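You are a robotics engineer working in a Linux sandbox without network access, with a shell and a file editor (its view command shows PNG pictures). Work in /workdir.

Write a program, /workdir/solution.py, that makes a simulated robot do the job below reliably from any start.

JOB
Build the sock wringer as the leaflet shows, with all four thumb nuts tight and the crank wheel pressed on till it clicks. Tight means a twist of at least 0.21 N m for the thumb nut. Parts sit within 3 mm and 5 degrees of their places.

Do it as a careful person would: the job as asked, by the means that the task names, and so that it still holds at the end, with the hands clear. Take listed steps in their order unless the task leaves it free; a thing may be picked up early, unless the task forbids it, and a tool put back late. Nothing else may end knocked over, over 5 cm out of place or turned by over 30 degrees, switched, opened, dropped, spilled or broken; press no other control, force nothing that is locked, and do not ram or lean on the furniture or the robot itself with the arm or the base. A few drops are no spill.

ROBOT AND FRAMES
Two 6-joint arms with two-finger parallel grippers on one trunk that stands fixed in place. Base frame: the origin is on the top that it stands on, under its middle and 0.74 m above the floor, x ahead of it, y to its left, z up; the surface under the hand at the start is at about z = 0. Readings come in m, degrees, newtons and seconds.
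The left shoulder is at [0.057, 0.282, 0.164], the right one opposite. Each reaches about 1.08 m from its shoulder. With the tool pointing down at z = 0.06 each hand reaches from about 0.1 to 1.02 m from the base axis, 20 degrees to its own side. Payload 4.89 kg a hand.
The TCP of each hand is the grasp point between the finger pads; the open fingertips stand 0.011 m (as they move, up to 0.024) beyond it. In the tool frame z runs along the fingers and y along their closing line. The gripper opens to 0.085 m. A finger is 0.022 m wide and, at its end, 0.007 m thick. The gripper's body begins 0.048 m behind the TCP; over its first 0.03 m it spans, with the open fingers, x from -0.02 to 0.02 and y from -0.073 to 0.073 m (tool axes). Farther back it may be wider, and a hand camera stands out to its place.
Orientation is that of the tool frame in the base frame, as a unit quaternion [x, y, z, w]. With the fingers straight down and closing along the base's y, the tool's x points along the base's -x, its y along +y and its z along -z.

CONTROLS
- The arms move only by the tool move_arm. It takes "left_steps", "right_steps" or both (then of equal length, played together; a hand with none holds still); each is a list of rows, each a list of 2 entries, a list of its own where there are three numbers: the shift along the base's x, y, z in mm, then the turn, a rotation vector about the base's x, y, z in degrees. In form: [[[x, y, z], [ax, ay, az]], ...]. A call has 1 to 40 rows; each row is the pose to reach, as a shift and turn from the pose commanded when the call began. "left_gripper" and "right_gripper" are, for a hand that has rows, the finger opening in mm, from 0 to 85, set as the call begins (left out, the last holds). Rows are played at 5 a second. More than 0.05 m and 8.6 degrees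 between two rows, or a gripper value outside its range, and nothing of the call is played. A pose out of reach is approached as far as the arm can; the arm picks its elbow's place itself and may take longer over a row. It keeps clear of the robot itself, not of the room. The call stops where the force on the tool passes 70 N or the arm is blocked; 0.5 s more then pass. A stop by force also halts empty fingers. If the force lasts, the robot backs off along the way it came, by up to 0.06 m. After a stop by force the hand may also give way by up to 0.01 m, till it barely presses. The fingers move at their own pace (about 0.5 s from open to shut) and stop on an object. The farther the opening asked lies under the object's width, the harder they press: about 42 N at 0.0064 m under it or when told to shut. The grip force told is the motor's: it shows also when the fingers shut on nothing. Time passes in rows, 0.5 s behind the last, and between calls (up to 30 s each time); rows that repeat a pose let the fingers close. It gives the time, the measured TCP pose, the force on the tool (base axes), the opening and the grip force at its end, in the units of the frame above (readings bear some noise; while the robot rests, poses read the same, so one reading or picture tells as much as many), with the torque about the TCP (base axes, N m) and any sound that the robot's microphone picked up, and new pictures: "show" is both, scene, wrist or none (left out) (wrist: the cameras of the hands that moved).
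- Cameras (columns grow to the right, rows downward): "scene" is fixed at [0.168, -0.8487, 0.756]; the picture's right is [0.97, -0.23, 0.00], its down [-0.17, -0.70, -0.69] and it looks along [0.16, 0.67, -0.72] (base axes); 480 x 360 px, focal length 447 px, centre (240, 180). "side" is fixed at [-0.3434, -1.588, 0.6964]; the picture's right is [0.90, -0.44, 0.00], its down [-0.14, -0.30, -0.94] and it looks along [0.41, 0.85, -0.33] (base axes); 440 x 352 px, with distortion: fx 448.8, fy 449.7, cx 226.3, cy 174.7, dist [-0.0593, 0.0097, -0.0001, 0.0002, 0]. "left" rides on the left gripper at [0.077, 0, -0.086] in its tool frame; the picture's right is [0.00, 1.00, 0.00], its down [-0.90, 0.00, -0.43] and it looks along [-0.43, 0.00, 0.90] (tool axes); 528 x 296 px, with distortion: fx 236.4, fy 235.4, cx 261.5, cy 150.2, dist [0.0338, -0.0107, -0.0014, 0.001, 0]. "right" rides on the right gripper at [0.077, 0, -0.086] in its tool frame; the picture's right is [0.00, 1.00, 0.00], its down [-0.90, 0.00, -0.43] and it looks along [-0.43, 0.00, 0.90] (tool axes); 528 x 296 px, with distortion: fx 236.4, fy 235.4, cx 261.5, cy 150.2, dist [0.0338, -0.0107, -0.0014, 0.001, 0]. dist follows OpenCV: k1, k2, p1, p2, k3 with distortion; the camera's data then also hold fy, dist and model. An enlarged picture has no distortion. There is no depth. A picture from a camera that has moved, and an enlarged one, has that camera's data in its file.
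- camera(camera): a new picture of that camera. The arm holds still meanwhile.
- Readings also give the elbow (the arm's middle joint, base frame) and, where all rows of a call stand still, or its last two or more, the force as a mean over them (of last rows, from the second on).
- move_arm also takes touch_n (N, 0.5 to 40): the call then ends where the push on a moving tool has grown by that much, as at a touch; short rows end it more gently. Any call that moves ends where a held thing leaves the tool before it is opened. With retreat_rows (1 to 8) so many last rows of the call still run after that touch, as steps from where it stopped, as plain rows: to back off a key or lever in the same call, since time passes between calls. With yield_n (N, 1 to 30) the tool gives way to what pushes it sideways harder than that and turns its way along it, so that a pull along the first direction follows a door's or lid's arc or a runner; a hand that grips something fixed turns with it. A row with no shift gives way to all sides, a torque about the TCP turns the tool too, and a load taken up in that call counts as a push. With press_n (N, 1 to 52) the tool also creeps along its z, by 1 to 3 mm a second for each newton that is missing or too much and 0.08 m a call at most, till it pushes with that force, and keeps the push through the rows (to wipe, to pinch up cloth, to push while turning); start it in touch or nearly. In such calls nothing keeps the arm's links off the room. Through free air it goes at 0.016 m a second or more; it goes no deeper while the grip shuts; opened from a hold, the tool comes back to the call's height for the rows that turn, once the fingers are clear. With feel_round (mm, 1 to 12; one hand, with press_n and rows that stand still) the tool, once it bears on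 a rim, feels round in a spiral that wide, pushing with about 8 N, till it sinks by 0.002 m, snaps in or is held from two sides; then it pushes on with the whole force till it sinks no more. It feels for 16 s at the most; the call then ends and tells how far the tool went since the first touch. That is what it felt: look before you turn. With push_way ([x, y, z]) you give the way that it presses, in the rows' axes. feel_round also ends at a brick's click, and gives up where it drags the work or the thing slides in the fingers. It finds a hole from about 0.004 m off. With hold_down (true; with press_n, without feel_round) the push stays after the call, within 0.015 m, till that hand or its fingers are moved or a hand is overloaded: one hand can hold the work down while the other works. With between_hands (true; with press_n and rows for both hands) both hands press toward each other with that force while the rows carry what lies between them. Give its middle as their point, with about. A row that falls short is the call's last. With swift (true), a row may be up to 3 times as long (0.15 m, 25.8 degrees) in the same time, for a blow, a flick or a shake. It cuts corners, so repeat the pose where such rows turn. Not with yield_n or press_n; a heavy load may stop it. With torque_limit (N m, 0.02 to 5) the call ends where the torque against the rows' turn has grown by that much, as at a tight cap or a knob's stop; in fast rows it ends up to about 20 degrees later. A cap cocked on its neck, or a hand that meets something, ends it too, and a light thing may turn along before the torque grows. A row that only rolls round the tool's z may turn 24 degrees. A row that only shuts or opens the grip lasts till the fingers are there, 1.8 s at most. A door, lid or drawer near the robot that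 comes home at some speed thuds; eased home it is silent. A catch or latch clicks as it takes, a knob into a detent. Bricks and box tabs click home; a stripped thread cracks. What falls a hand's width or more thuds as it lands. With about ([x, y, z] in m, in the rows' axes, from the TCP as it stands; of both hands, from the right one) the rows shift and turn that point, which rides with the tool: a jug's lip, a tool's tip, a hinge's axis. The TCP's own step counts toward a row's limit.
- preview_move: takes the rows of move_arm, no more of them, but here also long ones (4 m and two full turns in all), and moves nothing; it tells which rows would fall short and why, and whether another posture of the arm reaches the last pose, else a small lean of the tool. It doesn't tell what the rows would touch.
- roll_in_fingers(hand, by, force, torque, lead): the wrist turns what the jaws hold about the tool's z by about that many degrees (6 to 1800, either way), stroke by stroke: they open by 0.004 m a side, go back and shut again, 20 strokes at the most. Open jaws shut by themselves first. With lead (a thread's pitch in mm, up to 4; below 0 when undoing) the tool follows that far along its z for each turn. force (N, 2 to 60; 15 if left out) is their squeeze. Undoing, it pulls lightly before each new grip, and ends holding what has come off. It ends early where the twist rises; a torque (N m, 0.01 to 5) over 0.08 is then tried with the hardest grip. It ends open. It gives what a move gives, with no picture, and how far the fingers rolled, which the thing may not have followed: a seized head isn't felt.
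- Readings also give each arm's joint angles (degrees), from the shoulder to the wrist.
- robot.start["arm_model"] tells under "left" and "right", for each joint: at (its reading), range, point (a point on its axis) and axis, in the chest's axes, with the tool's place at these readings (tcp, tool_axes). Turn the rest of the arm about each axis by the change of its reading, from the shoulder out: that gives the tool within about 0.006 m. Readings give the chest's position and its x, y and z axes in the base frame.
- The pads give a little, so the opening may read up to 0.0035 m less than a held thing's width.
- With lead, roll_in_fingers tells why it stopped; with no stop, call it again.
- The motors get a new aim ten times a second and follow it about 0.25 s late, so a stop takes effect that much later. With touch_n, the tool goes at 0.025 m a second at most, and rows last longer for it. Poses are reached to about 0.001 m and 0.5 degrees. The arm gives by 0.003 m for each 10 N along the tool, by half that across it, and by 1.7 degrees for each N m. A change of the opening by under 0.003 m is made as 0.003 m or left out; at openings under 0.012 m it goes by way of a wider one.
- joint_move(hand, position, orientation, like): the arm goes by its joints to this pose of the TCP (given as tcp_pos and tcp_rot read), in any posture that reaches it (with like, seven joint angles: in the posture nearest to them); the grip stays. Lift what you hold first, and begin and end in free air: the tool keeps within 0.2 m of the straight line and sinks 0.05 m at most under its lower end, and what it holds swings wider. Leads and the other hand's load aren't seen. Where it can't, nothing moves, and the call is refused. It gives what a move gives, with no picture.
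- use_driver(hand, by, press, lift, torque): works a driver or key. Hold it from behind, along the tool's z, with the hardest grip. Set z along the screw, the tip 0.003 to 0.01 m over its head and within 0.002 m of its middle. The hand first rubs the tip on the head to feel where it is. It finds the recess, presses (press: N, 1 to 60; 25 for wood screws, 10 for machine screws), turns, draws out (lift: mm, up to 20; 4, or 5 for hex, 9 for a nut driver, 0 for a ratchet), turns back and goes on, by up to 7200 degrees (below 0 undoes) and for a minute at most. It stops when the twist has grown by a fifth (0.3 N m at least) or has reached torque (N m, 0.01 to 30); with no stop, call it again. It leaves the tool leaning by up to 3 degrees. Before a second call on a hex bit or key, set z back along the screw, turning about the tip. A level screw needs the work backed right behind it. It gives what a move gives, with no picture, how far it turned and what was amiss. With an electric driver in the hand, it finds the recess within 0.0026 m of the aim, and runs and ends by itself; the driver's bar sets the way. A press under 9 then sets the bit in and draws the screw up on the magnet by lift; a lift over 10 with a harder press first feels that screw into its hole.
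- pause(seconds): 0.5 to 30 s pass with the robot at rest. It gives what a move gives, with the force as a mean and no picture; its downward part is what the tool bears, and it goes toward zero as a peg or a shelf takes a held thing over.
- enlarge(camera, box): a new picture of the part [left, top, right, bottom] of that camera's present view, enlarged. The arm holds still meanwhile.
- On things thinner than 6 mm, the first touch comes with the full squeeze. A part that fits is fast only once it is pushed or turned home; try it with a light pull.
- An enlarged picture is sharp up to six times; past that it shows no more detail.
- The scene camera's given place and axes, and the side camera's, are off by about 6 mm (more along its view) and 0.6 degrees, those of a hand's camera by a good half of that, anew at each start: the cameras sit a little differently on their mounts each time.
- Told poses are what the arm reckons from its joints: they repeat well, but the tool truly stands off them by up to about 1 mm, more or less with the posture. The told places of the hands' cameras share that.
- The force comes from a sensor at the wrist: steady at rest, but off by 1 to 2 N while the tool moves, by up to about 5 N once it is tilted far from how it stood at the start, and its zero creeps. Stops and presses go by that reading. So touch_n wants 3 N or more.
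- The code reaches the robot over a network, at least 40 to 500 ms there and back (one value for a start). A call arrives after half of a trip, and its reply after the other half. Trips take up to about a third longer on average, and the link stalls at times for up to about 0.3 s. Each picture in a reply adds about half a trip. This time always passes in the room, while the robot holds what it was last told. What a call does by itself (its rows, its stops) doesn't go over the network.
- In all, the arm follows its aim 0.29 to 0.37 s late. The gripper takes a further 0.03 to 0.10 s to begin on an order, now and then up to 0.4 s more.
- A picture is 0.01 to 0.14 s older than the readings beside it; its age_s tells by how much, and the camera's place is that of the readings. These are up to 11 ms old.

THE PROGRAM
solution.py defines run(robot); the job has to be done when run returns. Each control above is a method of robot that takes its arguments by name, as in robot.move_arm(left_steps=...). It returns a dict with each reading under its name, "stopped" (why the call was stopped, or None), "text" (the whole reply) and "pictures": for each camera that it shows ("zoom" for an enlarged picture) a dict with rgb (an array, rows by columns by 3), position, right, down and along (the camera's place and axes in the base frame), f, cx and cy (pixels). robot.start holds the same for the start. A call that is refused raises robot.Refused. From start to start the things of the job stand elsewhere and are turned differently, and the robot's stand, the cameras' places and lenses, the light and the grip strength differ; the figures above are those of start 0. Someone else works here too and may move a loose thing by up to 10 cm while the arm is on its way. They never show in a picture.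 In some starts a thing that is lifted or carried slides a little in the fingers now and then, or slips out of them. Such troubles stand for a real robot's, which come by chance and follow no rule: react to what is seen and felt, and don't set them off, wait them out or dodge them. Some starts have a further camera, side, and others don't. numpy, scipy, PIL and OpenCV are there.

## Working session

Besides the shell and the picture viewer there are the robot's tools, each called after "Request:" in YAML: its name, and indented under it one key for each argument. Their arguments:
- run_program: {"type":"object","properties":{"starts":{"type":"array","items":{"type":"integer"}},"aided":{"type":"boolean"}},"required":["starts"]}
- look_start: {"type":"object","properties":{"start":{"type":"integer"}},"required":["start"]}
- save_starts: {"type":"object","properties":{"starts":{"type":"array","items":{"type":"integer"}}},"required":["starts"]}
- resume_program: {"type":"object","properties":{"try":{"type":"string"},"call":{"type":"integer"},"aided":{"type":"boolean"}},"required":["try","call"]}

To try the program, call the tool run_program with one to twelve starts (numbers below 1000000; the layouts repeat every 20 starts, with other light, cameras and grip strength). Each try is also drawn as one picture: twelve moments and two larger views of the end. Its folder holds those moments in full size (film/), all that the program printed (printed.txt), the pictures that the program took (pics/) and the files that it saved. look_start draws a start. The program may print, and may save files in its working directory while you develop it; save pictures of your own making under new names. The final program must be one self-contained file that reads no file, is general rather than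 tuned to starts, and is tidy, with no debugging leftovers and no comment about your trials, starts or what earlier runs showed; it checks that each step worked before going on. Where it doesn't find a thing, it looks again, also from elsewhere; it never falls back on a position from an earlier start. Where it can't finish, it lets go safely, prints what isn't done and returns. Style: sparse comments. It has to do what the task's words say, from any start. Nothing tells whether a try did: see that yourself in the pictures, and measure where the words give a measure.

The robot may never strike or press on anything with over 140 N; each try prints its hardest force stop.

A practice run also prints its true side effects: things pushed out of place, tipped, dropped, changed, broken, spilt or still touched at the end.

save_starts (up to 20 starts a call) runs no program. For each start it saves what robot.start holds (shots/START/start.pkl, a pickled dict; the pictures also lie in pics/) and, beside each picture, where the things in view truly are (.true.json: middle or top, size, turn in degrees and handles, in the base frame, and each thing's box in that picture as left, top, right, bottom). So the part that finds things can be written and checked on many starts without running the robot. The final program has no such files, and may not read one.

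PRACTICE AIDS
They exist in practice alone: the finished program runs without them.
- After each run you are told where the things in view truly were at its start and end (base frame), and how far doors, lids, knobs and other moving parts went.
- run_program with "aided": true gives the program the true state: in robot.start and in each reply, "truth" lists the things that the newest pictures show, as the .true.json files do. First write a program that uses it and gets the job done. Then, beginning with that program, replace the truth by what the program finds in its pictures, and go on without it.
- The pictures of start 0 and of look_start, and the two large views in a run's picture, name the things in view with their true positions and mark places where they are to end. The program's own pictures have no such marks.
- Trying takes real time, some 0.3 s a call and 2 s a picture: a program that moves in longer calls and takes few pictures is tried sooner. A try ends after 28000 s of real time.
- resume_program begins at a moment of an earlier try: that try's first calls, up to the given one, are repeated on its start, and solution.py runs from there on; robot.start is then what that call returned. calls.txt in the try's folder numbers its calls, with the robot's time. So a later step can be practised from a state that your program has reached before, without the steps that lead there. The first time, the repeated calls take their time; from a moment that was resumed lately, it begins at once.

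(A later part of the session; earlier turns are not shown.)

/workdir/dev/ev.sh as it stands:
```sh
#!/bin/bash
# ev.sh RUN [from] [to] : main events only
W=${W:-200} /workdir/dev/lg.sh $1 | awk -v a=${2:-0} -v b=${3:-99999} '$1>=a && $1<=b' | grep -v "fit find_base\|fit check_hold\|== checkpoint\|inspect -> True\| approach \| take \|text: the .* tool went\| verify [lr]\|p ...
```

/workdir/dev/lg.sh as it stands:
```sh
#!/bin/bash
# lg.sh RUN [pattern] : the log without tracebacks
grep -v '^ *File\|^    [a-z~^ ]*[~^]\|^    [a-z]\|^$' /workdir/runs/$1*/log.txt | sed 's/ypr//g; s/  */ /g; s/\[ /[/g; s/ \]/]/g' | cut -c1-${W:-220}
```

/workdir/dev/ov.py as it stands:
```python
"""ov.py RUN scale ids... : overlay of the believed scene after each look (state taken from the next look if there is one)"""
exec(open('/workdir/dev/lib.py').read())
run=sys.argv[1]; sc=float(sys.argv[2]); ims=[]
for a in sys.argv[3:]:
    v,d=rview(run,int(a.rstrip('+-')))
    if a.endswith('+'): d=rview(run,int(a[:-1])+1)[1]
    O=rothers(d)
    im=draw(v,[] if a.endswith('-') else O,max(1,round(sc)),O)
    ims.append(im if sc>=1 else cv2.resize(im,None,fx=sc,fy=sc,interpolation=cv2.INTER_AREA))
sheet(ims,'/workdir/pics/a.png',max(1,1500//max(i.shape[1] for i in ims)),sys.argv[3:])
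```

```bash
cd /workdir && ls runs/029_start22 | head -30; ls runs/029_start22/film; cat runs/029_start22/printed.txt | tail; W=230 dev/ev.sh 029_start22 | head -150
```

```text
calls.txt
cp0048.pkl
cp0086.pkl
cp0121.pkl
cp0156.pkl
cp0191.pkl
cp0217.pkl
cp0263.pkl
cp0379.pkl
cp0496.pkl
cp0612.pkl
cp0730.pkl
cp0847.pkl
cp0965.pkl
cp1082.pkl
cp1199.pkl
cp1316.pkl
cp1317.pkl
film
film.png
log.txt
pics
printed.txt
solution.py
start.pkl
v
00_0s.png
01_76s.png
02_145s.png
03_245s.png
04_398s.png
05_616s.png
06_942s.png
07_1172s.png
08_1460s.png
09_1810s.png
10_2230s.png
11_2701s.png
Stopped: the lower blocks could not be fitted. Not done: lower blocks, lower roller, upper blocks, drive roller, keeper plates, springs, top bridge, thumb nuts, crank wheel, crank's click.
calls 1317 sim 2701 real 6169 cpu 133
 48 36.0 detect leaflet [3] 0.2s [Fit(0.57/0.62 n130 [599.7 -24.6 129.1] [0.1 30. 0.])]
 48 36.0 detect base [4, 5, 6, 7] 2.0s [Fit(0.54/0.90 n1189 [396.3 -67.6 -0.] [-89.4 -0. 0.])]
 48 36.0 detect parts board [4, 5, 6, 7] 1.5s [Fit(0.49/0.67 n214 [346.3 255.4 4.] [0.1 -0. 0.])]
 48 36.0 detect roller board [4, 5, 6, 7] 1.4s [Fit(0.50/0.41 n231 [351.3 -334.9 4.] [-0.5 0. -0.])]
 48 36.0 detect drive roller [4, 5, 6, 7] 0.8s [Fit(0.58/0.93 n373 [290.5 -325.5 25.5] [-164.7 87.1 105.2])]
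 48 36.0 detect lower roller [4, 5, 6, 7] 1.7s [Fit(0.78/0.88 n202 [222.6 -325. 26.9] [-3.6 87.4 86.4])]
 48 36.0 detect bridge [4, 5, 6, 7] 2.3s [Fit(0.74/0.94 n566 [378. -325.3 12.3] [-90. -0.8 0.1])]
 48 36.0 detect tray [4, 5, 6, 7] 4.2s [Fit(0.84/0.77 n161 [508.8 -316.8 13.3] [-10.1 0.3 2.2])]
 48 36.0 detect block [4, 5, 6, 7] 8.6s [Fit(0.82/0.95 n215 [390. 393.4 23.7] [69.2 7.4 -3.]), Fit(0.85/0.88 n240 [445.3 228.4 25.7] [0. 0.1 0.6]), Fit(0.79/0.98 n222 [464.1 407.8 8.1] [-169.5 0.2 89.6]), Fit(0.77/0.76 n281 [421.4
 48 36.0 detect crank [4, 5, 6, 7] 33.3s [Fit(0.76/0.84 n175 [477.1 -420.5 26.6] [-90. -0.2 0.7])]
 48 36.0 detect nut [4, 5, 6, 7] 1.9s [Fit(0.82/0.94 n84 [228.2 356.1 15.9] [0. 0.1 0.1]), Fit(0.73/0.96 n167 [223.3 285.5 14.4] [-0. -1. 0.3]), Fit(0.76/0.87 n141 [222.9 165. 14.4] [0.1 1.3 -1.6]), Fit(0.71/0.80 n151 [223.1 225.2
 48 36.0 detect spring [4, 5, 6, 7] 1.4s [Fit(0.83/0.91 n112 [318.4 378.4 15.2] [-3.2 0.5 -0.6]), Fit(0.80/0.79 n81 [432.1 263.1 15.2] [-0. 1.9 -1.1]), Fit(0.83/0.60 n151 [353.1 261.3 15.] [-1.8 2.1 -1.2]), Fit(0.82/0.52 n164 [306
 48 36.0 detect plate [4, 5, 6, 7] 13.1s [Fit(0.85/0.75 n284 [311. 333.3 12.] [18.7 0.2 0.8]), Fit(0.80/0.74 n292 [345.4 195.2 11.7] [-90.1 0.4 3.5])]
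 48 36.0 search .. ..
 48 36.0 advance tray ..
 48 36.0 choose -> [tray[508.8 -316.6 13.] [-10.1 0. 0.], Move(right w56 o68 rel68 drop0 cost0.55 final lean0 at [396.3 -67.6 21.] [90.6 0. -0.])] 0.1s
 57 77.2 refine inspect tray [8, 9] Fit(0.90/0.88 n179 [509.1 -316.4 13.5] [-10.1 0.2 -3.3]) d[0.25 0.18 0.49] r[-3.17 0.78 -0.02]
 57 77.2 choose -> [tray[509. -316.3 13.] [-10.2 0. -0.], Move(right w56 o68 rel68 drop0 cost0.55 final lean0 at [396.3 -67.6 21.] [90.6 0. -0.])] 0.1s
 61 84.0 > move_arm right 12 {'touch_n': 7} p [509.4 -316.3 31.6] F [0.2, -0.1, 0.8] M [0.01, 0.04, 0.0] o 0.0684 0.1 | 
 62 85.7 > move_arm right 3 {'right_gripper': 53.0} p [509.4 -316.3 31.8] F [0.5, -0.4, 0.8] M [0.05, 0.06, 0.01] o 0.056 19.8 | 
 63 87.8 put Move(right w56 o68 rel68 drop0 cost0.55 final lean0 at [396.3 -67.6 21.] [90.6 0. -0.])
 67 94.6 hold d[-1.22 -0.21 1.11] r[0.01 -0.87 -0.13]
 72 96.2 fit sight_base stack [11] sup 0.76 n36 d[0.8 0.89 -0.11] r[-0. -0. 0.01]
 74 105.3 > move_arm right 32 {'touch_n': 10} p [396.7 -66.8 49.8] F [0.4, -0.1, -0.3] M [0.01, 0.06, 0.0] o 0.056 20.2 | 
 77 106.4 hold d[-0.43 -0.04 -1.39] r[0.03 1.51 0.01]
 79 107.7 fit sight_base stack [13] sup 0.74 n120 d[-0.24 -0.12 0.05] r[0. -0. -0.19]
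 81 111.5 > move_arm right 7 {'touch_n': 4} p [396.3 -68. 39.8] F [0.4, 0.0, 1.7] M [-0.06, 0.0, 0.01] o 0.056 20.4 | row 7 (right): TOUCH
 86 116.4 fit sight_base stack [14] sup 0.75 n201 d[0.11 0.02 0.23] r[0.01 -0.01 0.09]
 86 116.4 refine verify tray [14] Fit(0.97/0.66 n76 [397.3 -68.6 21.7] [90. -0.3 -0.2]) d[0.26 -1.77 0.46] r[0.33 -0.23 -0.49]
 86 116.4 advance block ..
 86 116.4 choose -> [block[445.2 228. 26.5] [-0.1 0. -0.], Move(left w18 o30 rel30 drop0 cost0.38 final lean0 at [396.4 13.2 34.7] [0.5 0. 0.])] 0.3s
 95 128.9 refine inspect block [15, 16] Fit(0.87/0.86 n264 [445.8 228.1 25.8] [0.1 -0.4 -0.1]) d[0.61 0.08 -0.71] r[-0.15 -0.37 0.22]
 95 128.9 choose -> [block[445.5 228.2 26.5] [0.3 -0. 0.], Move(left w18 o30 rel30 drop0 cost0.38 final lean0 at [396.4 13.2 34.7] [0.5 0. 0.])] 0.1s
 99 135.7 > move_arm left 12 {'touch_n': 7} p [445.6 228.5 56.9] F [-0.8, 0.6, 0.9] M [-0.09, -0.12, 0.02] o 0.03 0.0 | 
 100 137.2 > move_arm left 3 {'left_gripper': 10.0} p [445.5 228.5 57.] F [-0.2, 0.4, 0.7] M [-0.06, -0.06, 0.02] o 0.018 30.7 | 
 101 138.6 > move_arm left 7 {} p [445.1 228.7 116.7] F [-0.8, 0.1, 0.0] M [-0.01, -0.11, -0.01] o 0.01 0.2 | row 5 (left): the held thing left the tool (M)
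 101 138.6 !! advance Blocked stopped in row 5 (left hand): the held thing left the tool; the commanded pose is now the measured one
 101 138.6 recover .
 101 138.6 put_back left
 121 159.6 detect block [17, 18] 5.1s [Fit(0.85/0.86 n227 [446. 228.2 25.2] [1. -0.3 0.4])]
 121 159.6 advance block ..
 121 159.6 choose -> [block[445.8 228. 26.5] [1.1 -0. -0.], Move(left w18 o30 rel30 drop0 cost0.39 final lean0 at [395.8 11.6 34.5] [0.5 -0. 0.])] 0.2s
 129 172.2 refine inspect block [19, 20] Fit(0.87/0.86 n264 [445.9 227.9 26.] [1.1 -0. 0.2]) d[0.09 -0.14 -0.53] r[0.17 -0.02 -0.06]
 129 172.2 choose -> [block[445.8 227.8 26.5] [1. 0. 0.], Move(left w18 o30 rel30 drop0 cost0.39 final lean0 at [395.8 11.6 34.5] [0.5 -0. 0.])] 0.1s
 133 178.9 > move_arm left 12 {'touch_n': 7} p [446.2 227.7 56.1] F [-0.5, 0.2, 0.8] M [-0.02, -0.08, 0.03] o 0.0296 0.2 | 
 134 180.4 > move_arm left 3 {'left_gripper': 10.0} p [446.2 227.7 56.1] F [-0.6, 0.1, 0.8] M [-0.01, -0.12, 0.01] o 0.018 31.6 | 
 135 182.6 put Move(left w18 o30 rel30 drop0 cost0.39 final lean0 at [395.8 11.6 34.5] [0.5 -0. 0.])
 136 184.1 > move_arm left 11 {} p [439.9 131.9 159.3] F [-0.5, 0.1, 0.3] M [-0.02, -0.07, 0.0] o 0.0096 0.1 | row 5 (left): the held thing left the tool (M)
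 136 184.1 !! travel left [396.2 11.5 199.1] [-179.6 0. 179.9] stopped in row 5 (left hand): the held thing left the tool; the commanded pose is now the measured one
 136 184.1 !! put Blocked stopped in row 5 (left hand): the held thing left the tool; the commanded pose is now the measured one
 136 184.1 !! advance Blocked stopped in row 5 (left hand): the held thing left the tool; the commanded pose is now the measured one
 136 184.1 recover .
 136 184.1 put_back left
 156 205.4 refine update block [21, 22] Fit(0.84/0.76 n247 [421.4 145.6 25.2] [45.5 -0. 0.3]) d[-0.21 -1.62 -1.34] r[0.21 0.15 -2.8]
 156 205.4 detect block [21, 22] 5.6s [Fit(0.82/0.90 n206 [445.8 221.8 15.5] [-179.8 0.1 89.3])]
 156 205.4 advance block ..
 156 205.4 choose -> [block[421.6 147.3 26.5] [48.3 0. 0.], Move(left w18 o30 rel30 drop0 cost0.61 final lean0 at [395.8 11.9 34.5] [0.5 -0. 0.])] 0.2s
 164 218.9 refine inspect block [23, 24] Fit(0.93/0.86 n285 [421.3 145.5 26.5] [45.6 -0.1 0.1]) d[-0.29 -1.73 0.] r[0.12 -0.02 -2.68]
 164 218.9 choose -> [block[421.3 145.5 26.5] [45.6 -0. 0.], Move(left w18 o30 rel30 drop0 cost0.60 final lean0 at [395.8 11.9 34.5] [0.5 -0. 0.])] 0.1s
 168 225.8 > move_arm left 12 {'touch_n': 7} p [421.4 145.3 56.4] F [-0.6, 0.2, 1.1] M [-0.02, -0.08, 0.02] o 0.0296 0.0 | 
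 169 227.3 > move_arm left 3 {'left_gripper': 10.0} p [421.4 145.2 56.5] F [-0.8, 0.1, 1.4] M [-0.01, -0.07, 0.01] o 0.018 35.8 | 
 170 229.4 put Move(left w18 o30 rel30 drop0 cost0.60 final lean0 at [395.8 11.9 34.5] [0.5 -0. 0.])
 171 232.9 > move_arm left 14 {} p [395.4 11.5 199.] F [-0.4, 0.3, 1.2] M [-0.03, -0.04, 0.01] o 0.0084 0.0 | row 14 (left): the held thing left the tool (M)
 171 232.9 !! travel left [395.6 11.7 199.5] [-179.6 -0. -179.9] stopped in row 14 (left hand): the held thing left the tool; the commanded pose is now the measured one
 171 232.9 !! put Blocked stopped in row 14 (left hand): the held thing left the tool; the commanded pose is now the measured one
 171 232.9 !! advance Blocked stopped in row 14 (left hand): the held thing left the tool; the commanded pose is now the measured one
 171 232.9 recover .
 171 232.9 put_back left
 191 255.3 detect block [25, 26] 6.2s [Fit(0.34/0.52 n165 [507.5 597.3 18.9] [1.3 1.2 -0.5])]
 191 255.3 advance block ..
 191 255.3 choose -> [block[507.7 597.6 18.5] [0.1 0. -0.], Move(left w18 o30 rel30 drop0 cost0.47 final lean0 at [395.8 12. 34.5] [0.5 -0. 0.])] 0.2s
 199 269.9 refine inspect block [27, 28] Fit(0.30/0.17 n302 [506.8 598.1 19.9] [0.1 0.6 -1.9]) d[-0.89 0.51 1.4] r[-1.86 0.55 -0.02]
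 199 269.9 refine inspect block [27, 28] Fit(0.31/0.17 n302 [508.1 597.9 21.6] [-0. -0.2 -2.7]) d[0.4 0.31 3.11] r[-2.72 -0.2 -0.14]
 199 269.9 inspect -> False 0.3s
 199 269.9 !! advance Failure the block is not where it was
 199 269.9 recover .
 217 286.6 detect block [29, 30] 4.4s [Fit(0.36/0.64 n158 [406.6 65.1 14.8] [6. -8. 2.5])]
 217 286.6 advance block ..
 217 286.6 choose -> [block[390. 393.4 23.7] [69.2 7.4 -3.], Move(left w18 o30 rel30 drop0 cost0.76 final lean0 at [395.7 12.2 34.5] [0.5 -0. 0.])] 0.2s
 225 299.6 refine inspect block [31, 32] Fit(0.92/0.79 n300 [389.5 393.2 24.4] [69.6 8.4 -3.2]) d[-0.46 -0.18 0.66] r[-1.01 0.2 0.5]
 225 299.6 choose -> [block[389.5 393.2 24.4] [69.6 8.4 -3.2], Move(left w18 o30 rel30 drop0 cost0.78 final lean0 at [395.7 12.2 34.5] [0.5 -0. 0.])] 0.1s
 229 306.4 > move_arm left 12 {'touch_n': 7} p [389.4 397.2 54.2] F [-0.5, 0.0, 0.5] M [0.01, -0.07, 0.04] o 0.0304 0.1 | 
 230 307.9 > move_arm left 3 {'left_gripper': 10.0} p [389.3 397.3 54.3] F [-0.7, 0.1, 0.8] M [0.02, -0.1, 0.05] o 0.018 36.2 | 
 231 310.0 put Move(left w18 o30 rel30 drop0 cost0.78 final lean0 at [395.7 12.2 34.5] [0.5 -0. 0.])
 236 315.4 hold d[-0.09 -0.46 0.89] r[-0.12 -0.08 -0.41]
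 241 317.0 fit sight_base stack [34] sup 0.29 n270 d[-0.23 -0.02 -0.] r[0. -0. 0.03]
 241 317.0 fit sight_base stack [34] sup 0.35 n266 d[-0.41 0.37 0.] r[0. 0. 0.84]
 241 317.0 !! put Failure the base is not where it was
 241 317.0 !! advance Failure the base is not where it was
 241 317.0 recover .
 241 317.0 put_back left
 242 321.8 text: heard: thud
 243 325.6 > move_arm left 15 {'touch_n': 5} p [389.5 397.9 55.9] F [-0.6, 0.2, 0.6] M [0.01, -0.08, 0.04] o 0.018 36.3 | row 15 (left): TOUCH
 263 345.7 refine update block [36] Fit(0.91/0.98 n90 [388.9 394.1 26.1] [69.5 9. -2.7]) d[-1.19 0.66 1.14] r[-0.45 0.69 -0.76]
 263 345.7 refine update block [35, 36] Fit(0.08/0.00 n316 [407.5 64.6 15.2] [4.8 -6.8 4.5]) d[0.92 -0.53 0.4] r[1.9 1.37 -0.91]
 263 345.7 detect block [35, 36] 4.9s [Fit(0.40/0.53 n158 [359.9 707.3 8.8] [137. -5.2 74.1])]
 263 345.7 advance block ..
 263 345.7 choose -> [block[390.1 393.5 25.] [70.2 8.4 -3.2], Move(left w18 o30 rel30 drop0 cost0.78 final lean0 at [391.8 4.9 34.5] [1.3 -0. 0.])] 0.1s
 271 359.2 refine inspect block [37, 38] Fit(0.91/0.79 n301 [388.3 394.3 24.3] [69.5 8.2 -3.1]) d[-1.84 0.82 -0.67] r[0.19 0.02 -0.73]
 271 359.2 choose -> [block[388.3 394.3 24.3] [69.5 8.2 -3.1], Move(left w18 o30 rel30 drop0 cost0.78 final lean0 at [391.8 4.9 34.5] [1.3 -0. 0.])] 0.1s
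 276 367.5 > move_arm left 12 {'touch_n': 7} p [388.4 399.5 54.3] F [-1.3, -0.2, 0.9] M [0.05, -0.17, 0.05] o 0.03 0.1 | 
 277 369.0 > move_arm left 3 {'left_gripper': 10.0} p [388.4 399.5 54.4] F [-1.3, 0.3, 1.2] M [0.0, -0.17, 0.04] o 0.018 30.5 | 
 278 371.1 put Move(left w18 o30 rel30 drop0 cost0.78 final lean0 at [391.8 4.9 34.5] [1.3 -0. 0.])
 283 376.5 hold d[-0.11 0.22 0.02] r[-0.07 -0. 0.19]
 288 378.0 fit sight_base stack [40] sup 0.76 n263 d[-0.14 0.34 -0.02] r[0. -0.01 -0.09]
 290 382.9 > move_arm left 40 {'touch_n': 5} p [392.1 5.9 173.2] F [-0.1, -0.4, 1.4] M [0.06, -0.05, 0.02] o 0.018 30.4 | row 11 (left): TOUCH
 291 391.4 > move_arm left 3 {'press_n': 7, 'push_way': [-0.0, -0.0, -1.0], 'feel_round': 2} p [392.1 5.5 102.] F [-0.6, 0.2, 1.1] M [0.04, -0.1, 0.04] o 0.018 30.2 | row 3 (left): it sank and bears again, or is held from two side
 292 392.5 > move_arm left 14 {'touch_n': 5} p [392.1 5.5 101.9] F [-0.5, 0.1, 1.4] M [0.02, -0.11, 0.03] o 0.018 30.7 | row 3 (left): TOUCH
 293 397.6 > move_arm left 3 {'press_n': 7, 'push_way': [-0.0, -0.0, -1.0], 'feel_round': 2} p [390.9 5.8 101.7] F [0.0, -0.7, 1.4] M [0.0, -0.09, -0.03] o 0.018 30.3 | row 3 (left): it sank and bears again, or is held from two si
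 294 398.6 > move_arm left 14 {'touch_n': 5} p [390.9 5.7 101.7] F [-0.2, -0.3, 1.5] M [0.04, -0.07, 0.01] o 0.018 30.4 | row 3 (left): TOUCH
 295 416.0 > move_arm left 3 {'press_n': 7, 'push_way': [-0.0, -0.0, -1.0], 'feel_round': 2} p [392.4 4.7 101.4] F [1.4, 9.6, 9.1] M [0.2, -0.06, -0.26] o 0.018 30.6 | 
 297 418.6 > move_arm left 14 {'touch_n': 5} p [392.2 4.6 101.4] F [0.9, 4.3, 1.8] M [0.04, -0.1, -0.02] o 0.018 30.2 | row 3 (left): TOUCH
 298 422.4 > move_arm left 3 {'press_n': 7, 'push_way': [-0.0, -0.0, -1.0], 'feel_round': 2} p [390.9 6.4 101.5] F [-0.4, -1.4, 1.7] M [0.07, -0.09, -0.01] o 0.018 30.5 | row 3 (left): it sank and bears again, or is held from two 
 300 425.1 > move_arm left 14 {'touch_n': 5} p [391.2 5.8 101.7] F [-0.8, -0.6, 1.3] M [0.11, -0.1, 0.09] o 0.018 30.2 | row 3 (left): TOUCH
 301 430.8 > move_arm left 3 {'press_n': 7, 'push_way': [-0.0, -0.0, -1.0], 'feel_round': 2} p [392.4 5.6 101.3] F [-1.2, -0.2, 1.2] M [0.01, -0.05, 0.01] o 0.018 30.2 | row 3 (left): it sank and bears again, or is held from two s
 303 433.4 > move_arm left 14 {'touch_n': 5} p [392.6 5.7 101.4] F [-0.9, -0.3, 0.9] M [0.05, -0.12, 0.0] o 0.018 30.2 | row 3 (left): TOUCH
 304 439.0 > move_arm left 3 {'press_n': 7, 'push_way': [-0.0, -0.0, -1.0], 'feel_round': 2} p [390.6 6.2 101.3] F [-0.2, -0.5, 1.6] M [0.01, -0.19, -0.03] o 0.018 30.0 | row 3 (left): it sank and bears again, or is held from two 
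 309 443.0 hold d[-0.18 -0.3 0.08] r[-0.07 0.61 0.02]
 314 444.6 fit sight_base stack [42] sup 0.77 n280 d[-0.46 0.25 -0.02] r[0. 0. 0.17]
 316 449.4 > move_arm left 40 {'touch_n': 5} p [391.9 5.5 172.9] F [-0.8, -0.2, 0.6] M [0.02, -0.11, 0.0] o 0.018 30.2 | row 12 (left): TOUCH
 317 462.9 > move_arm left 3 {'press_n': 7, 'push_way': [-0.0, -0.0, -1.0], 'feel_round': 2} p [390.8 4.8 101.2] F [-0.4, 0.0, 1.2] M [0.1, -0.14, 0.01] o 0.018 30.7 | row 3 (left): it sank and bears again, or is held from two sid
 318 464.0 > move_arm left 14 {'touch_n': 5} p [390.8 4.8 101.2] F [-0.6, -0.2, 1.4] M [0.08, -0.15, 0.01] o 0.018 30.1 | row 3 (left): TOUCH
 319 469.2 > move_arm left 3 {'press_n': 7, 'push_way': [-0.0, -0.0, -1.0], 'feel_round': 2} p [391. 6.1 101.5] F [-0.2, -1.3, 1.6] M [0.06, -0.11, 0.01] o 0.018 30.3 | row 3 (left): it sank and bears again, or is held from two si
 320 470.2 > move_arm left 14 {'touch_n': 5} p [391. 6.1 101.5] F [-0.4, -0.8, 1.4] M [0.09, -0.08, 0.0] o 0.018 30.4 | row 3 (left): TOUCH
 321 476.0 > move_arm left 3 {'press_n': 7, 'push_way': [-0.0, -0.0, -1.0], 'feel_round': 2} p [392.4 5.2 101.1] F [-1.7, -0.3, 1.3] M [0.08, -0.08, 0.01] o 0.018 30.0 | row 3 (left): it sank and bears again, or is held from two s
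 323 478.7 > move_arm left 14 {'touch_n': 5} p [392.4 5.3 101.3] F [-0.3, -0.4, 0.8] M [0.04, -0.06, 0.02] o 0.018 30.3 | row 3 (left): TOUCH
 324 483.8 > move_arm left 3 {'press_n': 7, 'push_way': [-0.0, -0.0, -1.0], 'feel_round': 2} p [390.8 5.6 101.1] F [-0.6, -0.6, 1.0] M [0.09, -0.16, 0.0] o 0.018 30.6 | row 3 (left): it sank and bears again, or is held from two si
 326 486.5 > move_arm left 14 {'touch_n': 5} p [390.9 5.4 101.] F [-0.6, -0.5, 1.0] M [0.08, -0.09, 0.02] o 0.018 30.4 | row 3 (left): TOUCH
 327 492.2 > move_arm left 3 {'press_n': 7, 'push_way': [-0.0, -0.0, -1.0], 'feel_round': 2} p [392.1 5.8 101.4] F [-1.6, -0.6, 0.8] M [0.02, -0.07, -0.02] o 0.018 31.0 | row 3 (left): it sank and bears again, or is held from two 
 329 494.8 > move_arm left 14 {'touch_n': 5} p [392.2 6. 101.1] F [-0.7, -0.3, 0.6] M [0.01, -0.11, 0.01] o 0.018 30.5 | row 3 (left): TOUCH
 330 499.8 > move_arm left 3 {'press_n': 7, 'push_way': [-0.0, -0.0, -1.0], 'feel_round': 2} p [390.7 4.9 101.4] F [-0.3, -0.5, 1.0] M [0.06, -0.09, 0.01] o 0.018 30.7 | row 3 (left): it sank and bears again, or is held from two s
 335 503.8 hold d[-0.05 0.11 -0.03] r[0.01 -0.17 -0.01]
 340 505.3 fit sight_base stack [44] sup 0.75 n280 d[0.03 0.09 -0.01] r[0. 0. 0.09]
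 342 515.1 > move_arm left 40 {'touch_n': 5} p [391.4 5.8 101.] F [-0.8, -0.9, 1.2] M [0.14, -0.08, 0.0] o 0.018 30.4 | row 36 (left): TOUCH
 343 520.2 > move_arm left 3 {'press_n': 7, 'push_way': [-0.0, -0.0, -1.0], 'feel_round': 2} p [390.5 4.6 101.1] F [0.0, -0.5, 0.6] M [0.09, -0.09, 0.01] o 0.018 30.9 | row 3 (left): it sank and bears again, or is held from two si
 344 521.3 > move_arm left 14 {'touch_n': 5} p [390.5 4.6 101.1] F [-0.3, -0.6, 0.7] M [0.11, -0.04, 0.01] o 0.018 30.6 | row 3 (left): TOUCH
 345 527.1 > move_arm left 3 {'press_n': 7, 'push_way': [-0.0, -0.0, -1.0], 'feel_round': 2} p [391.7 6.2 101.2] F [-0.2, -1.4, 1.0] M [0.06, -0.09, -0.02] o 0.018 30.5 | row 3 (left): it sank and bears again, or is held from two 
 346 528.2 > move_arm left 14 {'touch_n': 5} p [391.7 6.1 101.2] F [-0.6, -0.8, 0.6] M [0.11, -0.12, 0.01] o 0.018 30.3 | row 3 (left): TOUCH
 347 533.1 > move_arm left 3 {'press_n': 7, 'push_way': [-0.0, -0.0, -1.0], 'feel_round': 2} p [391. 4.7 101.1] F [-0.2, 0.5, 1.1] M [0.08, -0.18, -0.05] o 0.018 31.2 | row 3 (left): it sank and bears again, or is held from two si
 349 535.8 > move_arm left 14 {'touch_n': 5} p [390.9 5.1 101.2] F [-0.9, 0.0, 1.3] M [0.09, -0.13, 0.01] o 0.018 31.1 | row 3 (left): TOUCH
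 350 553.1 > move_arm left 3 {'press_n': 7, 'push_way': [-0.0, -0.0, -1.0], 'feel_round': 2} p [392.2 5.5 101.3] F [-6.7, 2.9, 10.5] M [0.37, 0.05, 0.0] o 0.018 30.2 | 
 352 555.7 > move_arm left 14 {'touch_n': 5} p [392.3 5.7 101.2] F [-3.8, -1.6, 1.3] M [0.18, -0.11, 0.26] o 0.0184 30.6 | row 3 (left): TOUCH
 353 563.8 > move_arm left 3 {'press_n': 7, 'push_way': [-0.0, -0.0, -1.0], 'feel_round': 2} p [392. 6.3 101.2] F [-0.7, -1.7, 1.4] M [0.12, -0.05, 0.03] o 0.018 30.2 | row 3 (left): it sank and bears again, or is held from two si
 355 566.5 > move_arm left 14 {'touch_n': 5} p [392.3 6.2 101.5] F [-1.0, -0.6, 1.4] M [0.1, -0.13, 0.02] o 0.018 31.3 | row 3 (left): TOUCH
 356 571.0 > move_arm left 3 {'press_n': 7, 'push_way': [-0.0, -0.0, -1.0], 'feel_round': 2} p [390.7 5.8 101.2] F [0.2, -0.5, 0.9] M [0.09, -0.17, 0.02] o 0.018 30.4 | row 3 (left): it sank and bears again, or is held from two si
 357 574.0 !! put Failure the block did not go into its place
 357 574.0 !! advance Failure the block did not go into its place
 357 574.0 recover .
 357 574.0 put_back left
 359 582.1 > move_arm left 15 {'touch_n': 5} p [388.2 399. 53.9] F [-0.6, -0.7, 1.1] M [0.14, -0.11, 0.06] o 0.018 29.9 | row 15 (left): TOUCH
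```

```bash
cd /workdir && python3 dev/ov.py 029_start22 0.5 25- 26- 34- 35- && cp pics/a.png pics/b.png; python3 -c "
from PIL import Image
im=Image.open('/workdir/runs/029_start22/film.png'); print(im.size); print(Image.open('/workdir/pics/a.png').size)"
```

```text
(1280, 1000)
(1442, 560)
```

View /workdir/pics/b.png

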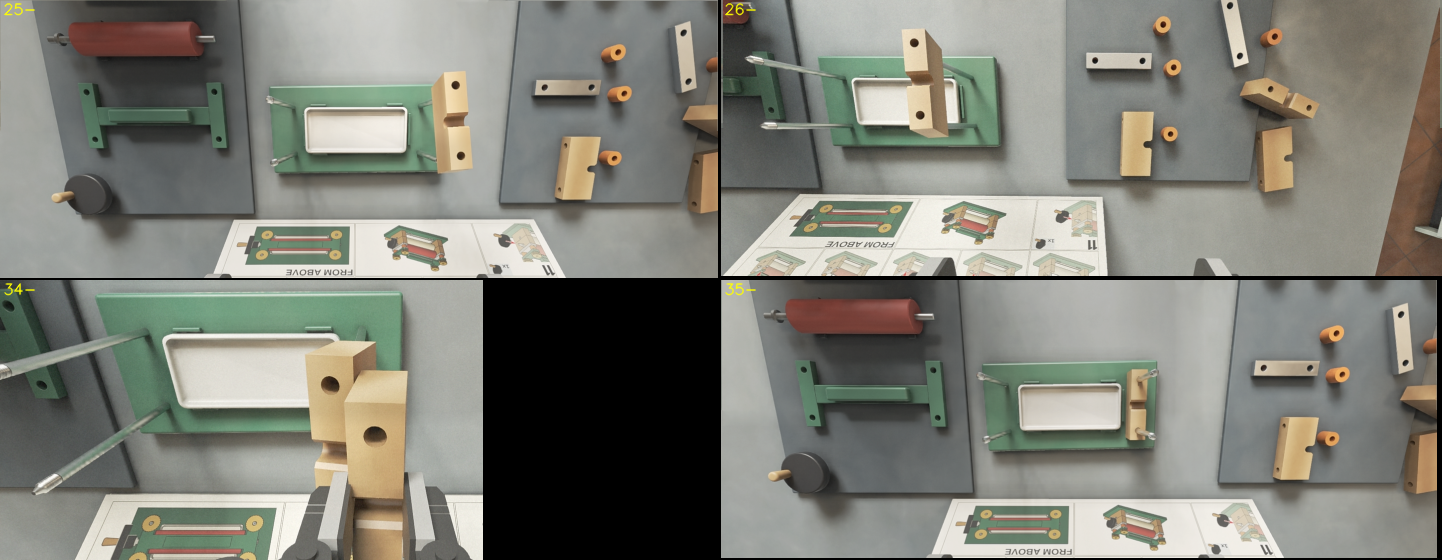

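```bash
cd /workdir && for r in runs/01[89]* runs/02*; do n=$(grep -c "^ *[0-9]* *[0-9.]* *take " $r/log.txt); s=$(grep -c "> move_arm.*left the tool" $r/log.txt); echo "$r takes $n slips $s  big holds: $(grep ' hold d' $r/log.txt | sed 's/\[ */[/g' | python3 -c "
import sys,re
o=[]
for l in sys.stdin:
    v=[float(x) for x in re.findall(r'-?\d+\.\d*',l.split('hold')[1])]
    if max(map(abs,v[:3]))>1.6 or max(map(abs,v[3:]))>2.5: o.append(l.split()[0]+':'+str(v))
print(' '.join(o))")"; done 2>/dev/null | cut -c1-400
```

```text
runs/018_start12 takes 0 slips 0  big holds: 
runs/018_start15 takes 0 slips 0  big holds: 
runs/018_start18 takes 0 slips 0  big holds: 
runs/018_start5 takes 0 slips 0  big holds: 
runs/019_start0 takes 6 slips 0  big holds: 
runs/019_start13 takes 8 slips 0  big holds: 
runs/019_start3 takes 8 slips 0  big holds: 
runs/019_start8 takes 18 slips 0  big holds: 
runs/020_start3 takes 0 slips 0  big holds: 
runs/021_start1 takes 12 slips 0  big holds: 
runs/021_start13 takes 12 slips 0  big holds: 
runs/021_start3 takes 12 slips 0  big holds: 
runs/021_start8 takes 30 slips 0  big holds: 
runs/022_start0 takes 0 slips 0  big holds: 
runs/023_start8 takes 0 slips 0  big holds: 
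runs/024_start8 takes 0 slips 0  big holds: 647:[0.56, 0.79, 5.29, 0.08, 0.59, 0.0]
runs/025_start8 takes 1 slips 0  big holds: 
runs/026_start8 takes 1 slips 0  big holds: 
runs/027_start8 takes 1 slips 0  big holds: 659:[1.71, -0.44, 1.25, 0.2, -0.75, -0.12]
runs/028_start8 takes 1 slips 0  big holds: 
runs/029_start22 takes 14 slips 3  big holds: 867:[0.61, 0.13, 1.76, -0.1, 0.24, -0.04] 1011:[0.29, -0.04, -1.92, -0.08, 0.33, 0.14]
runs/029_start31 takes 19 slips 0  big holds: 166:[0.5, 0.37, 3.17, -0.03, -0.24, 0.2]
runs/029_start35 takes 11 slips 1  big holds: 312:[-1.08, -0.41, -2.42, 0.04, -7.17, -0.16] 447:[-0.67, -0.43, 1.79, -0.04, 0.38, -0.0]
runs/029_start38 takes 13 slips 0  big holds: 75:[-0.91, 0.37, 1.93, -0.02, -1.03, 0.21] 87:[0.74, -0.71, -1.76, 0.02, 1.25, -0.3]
```

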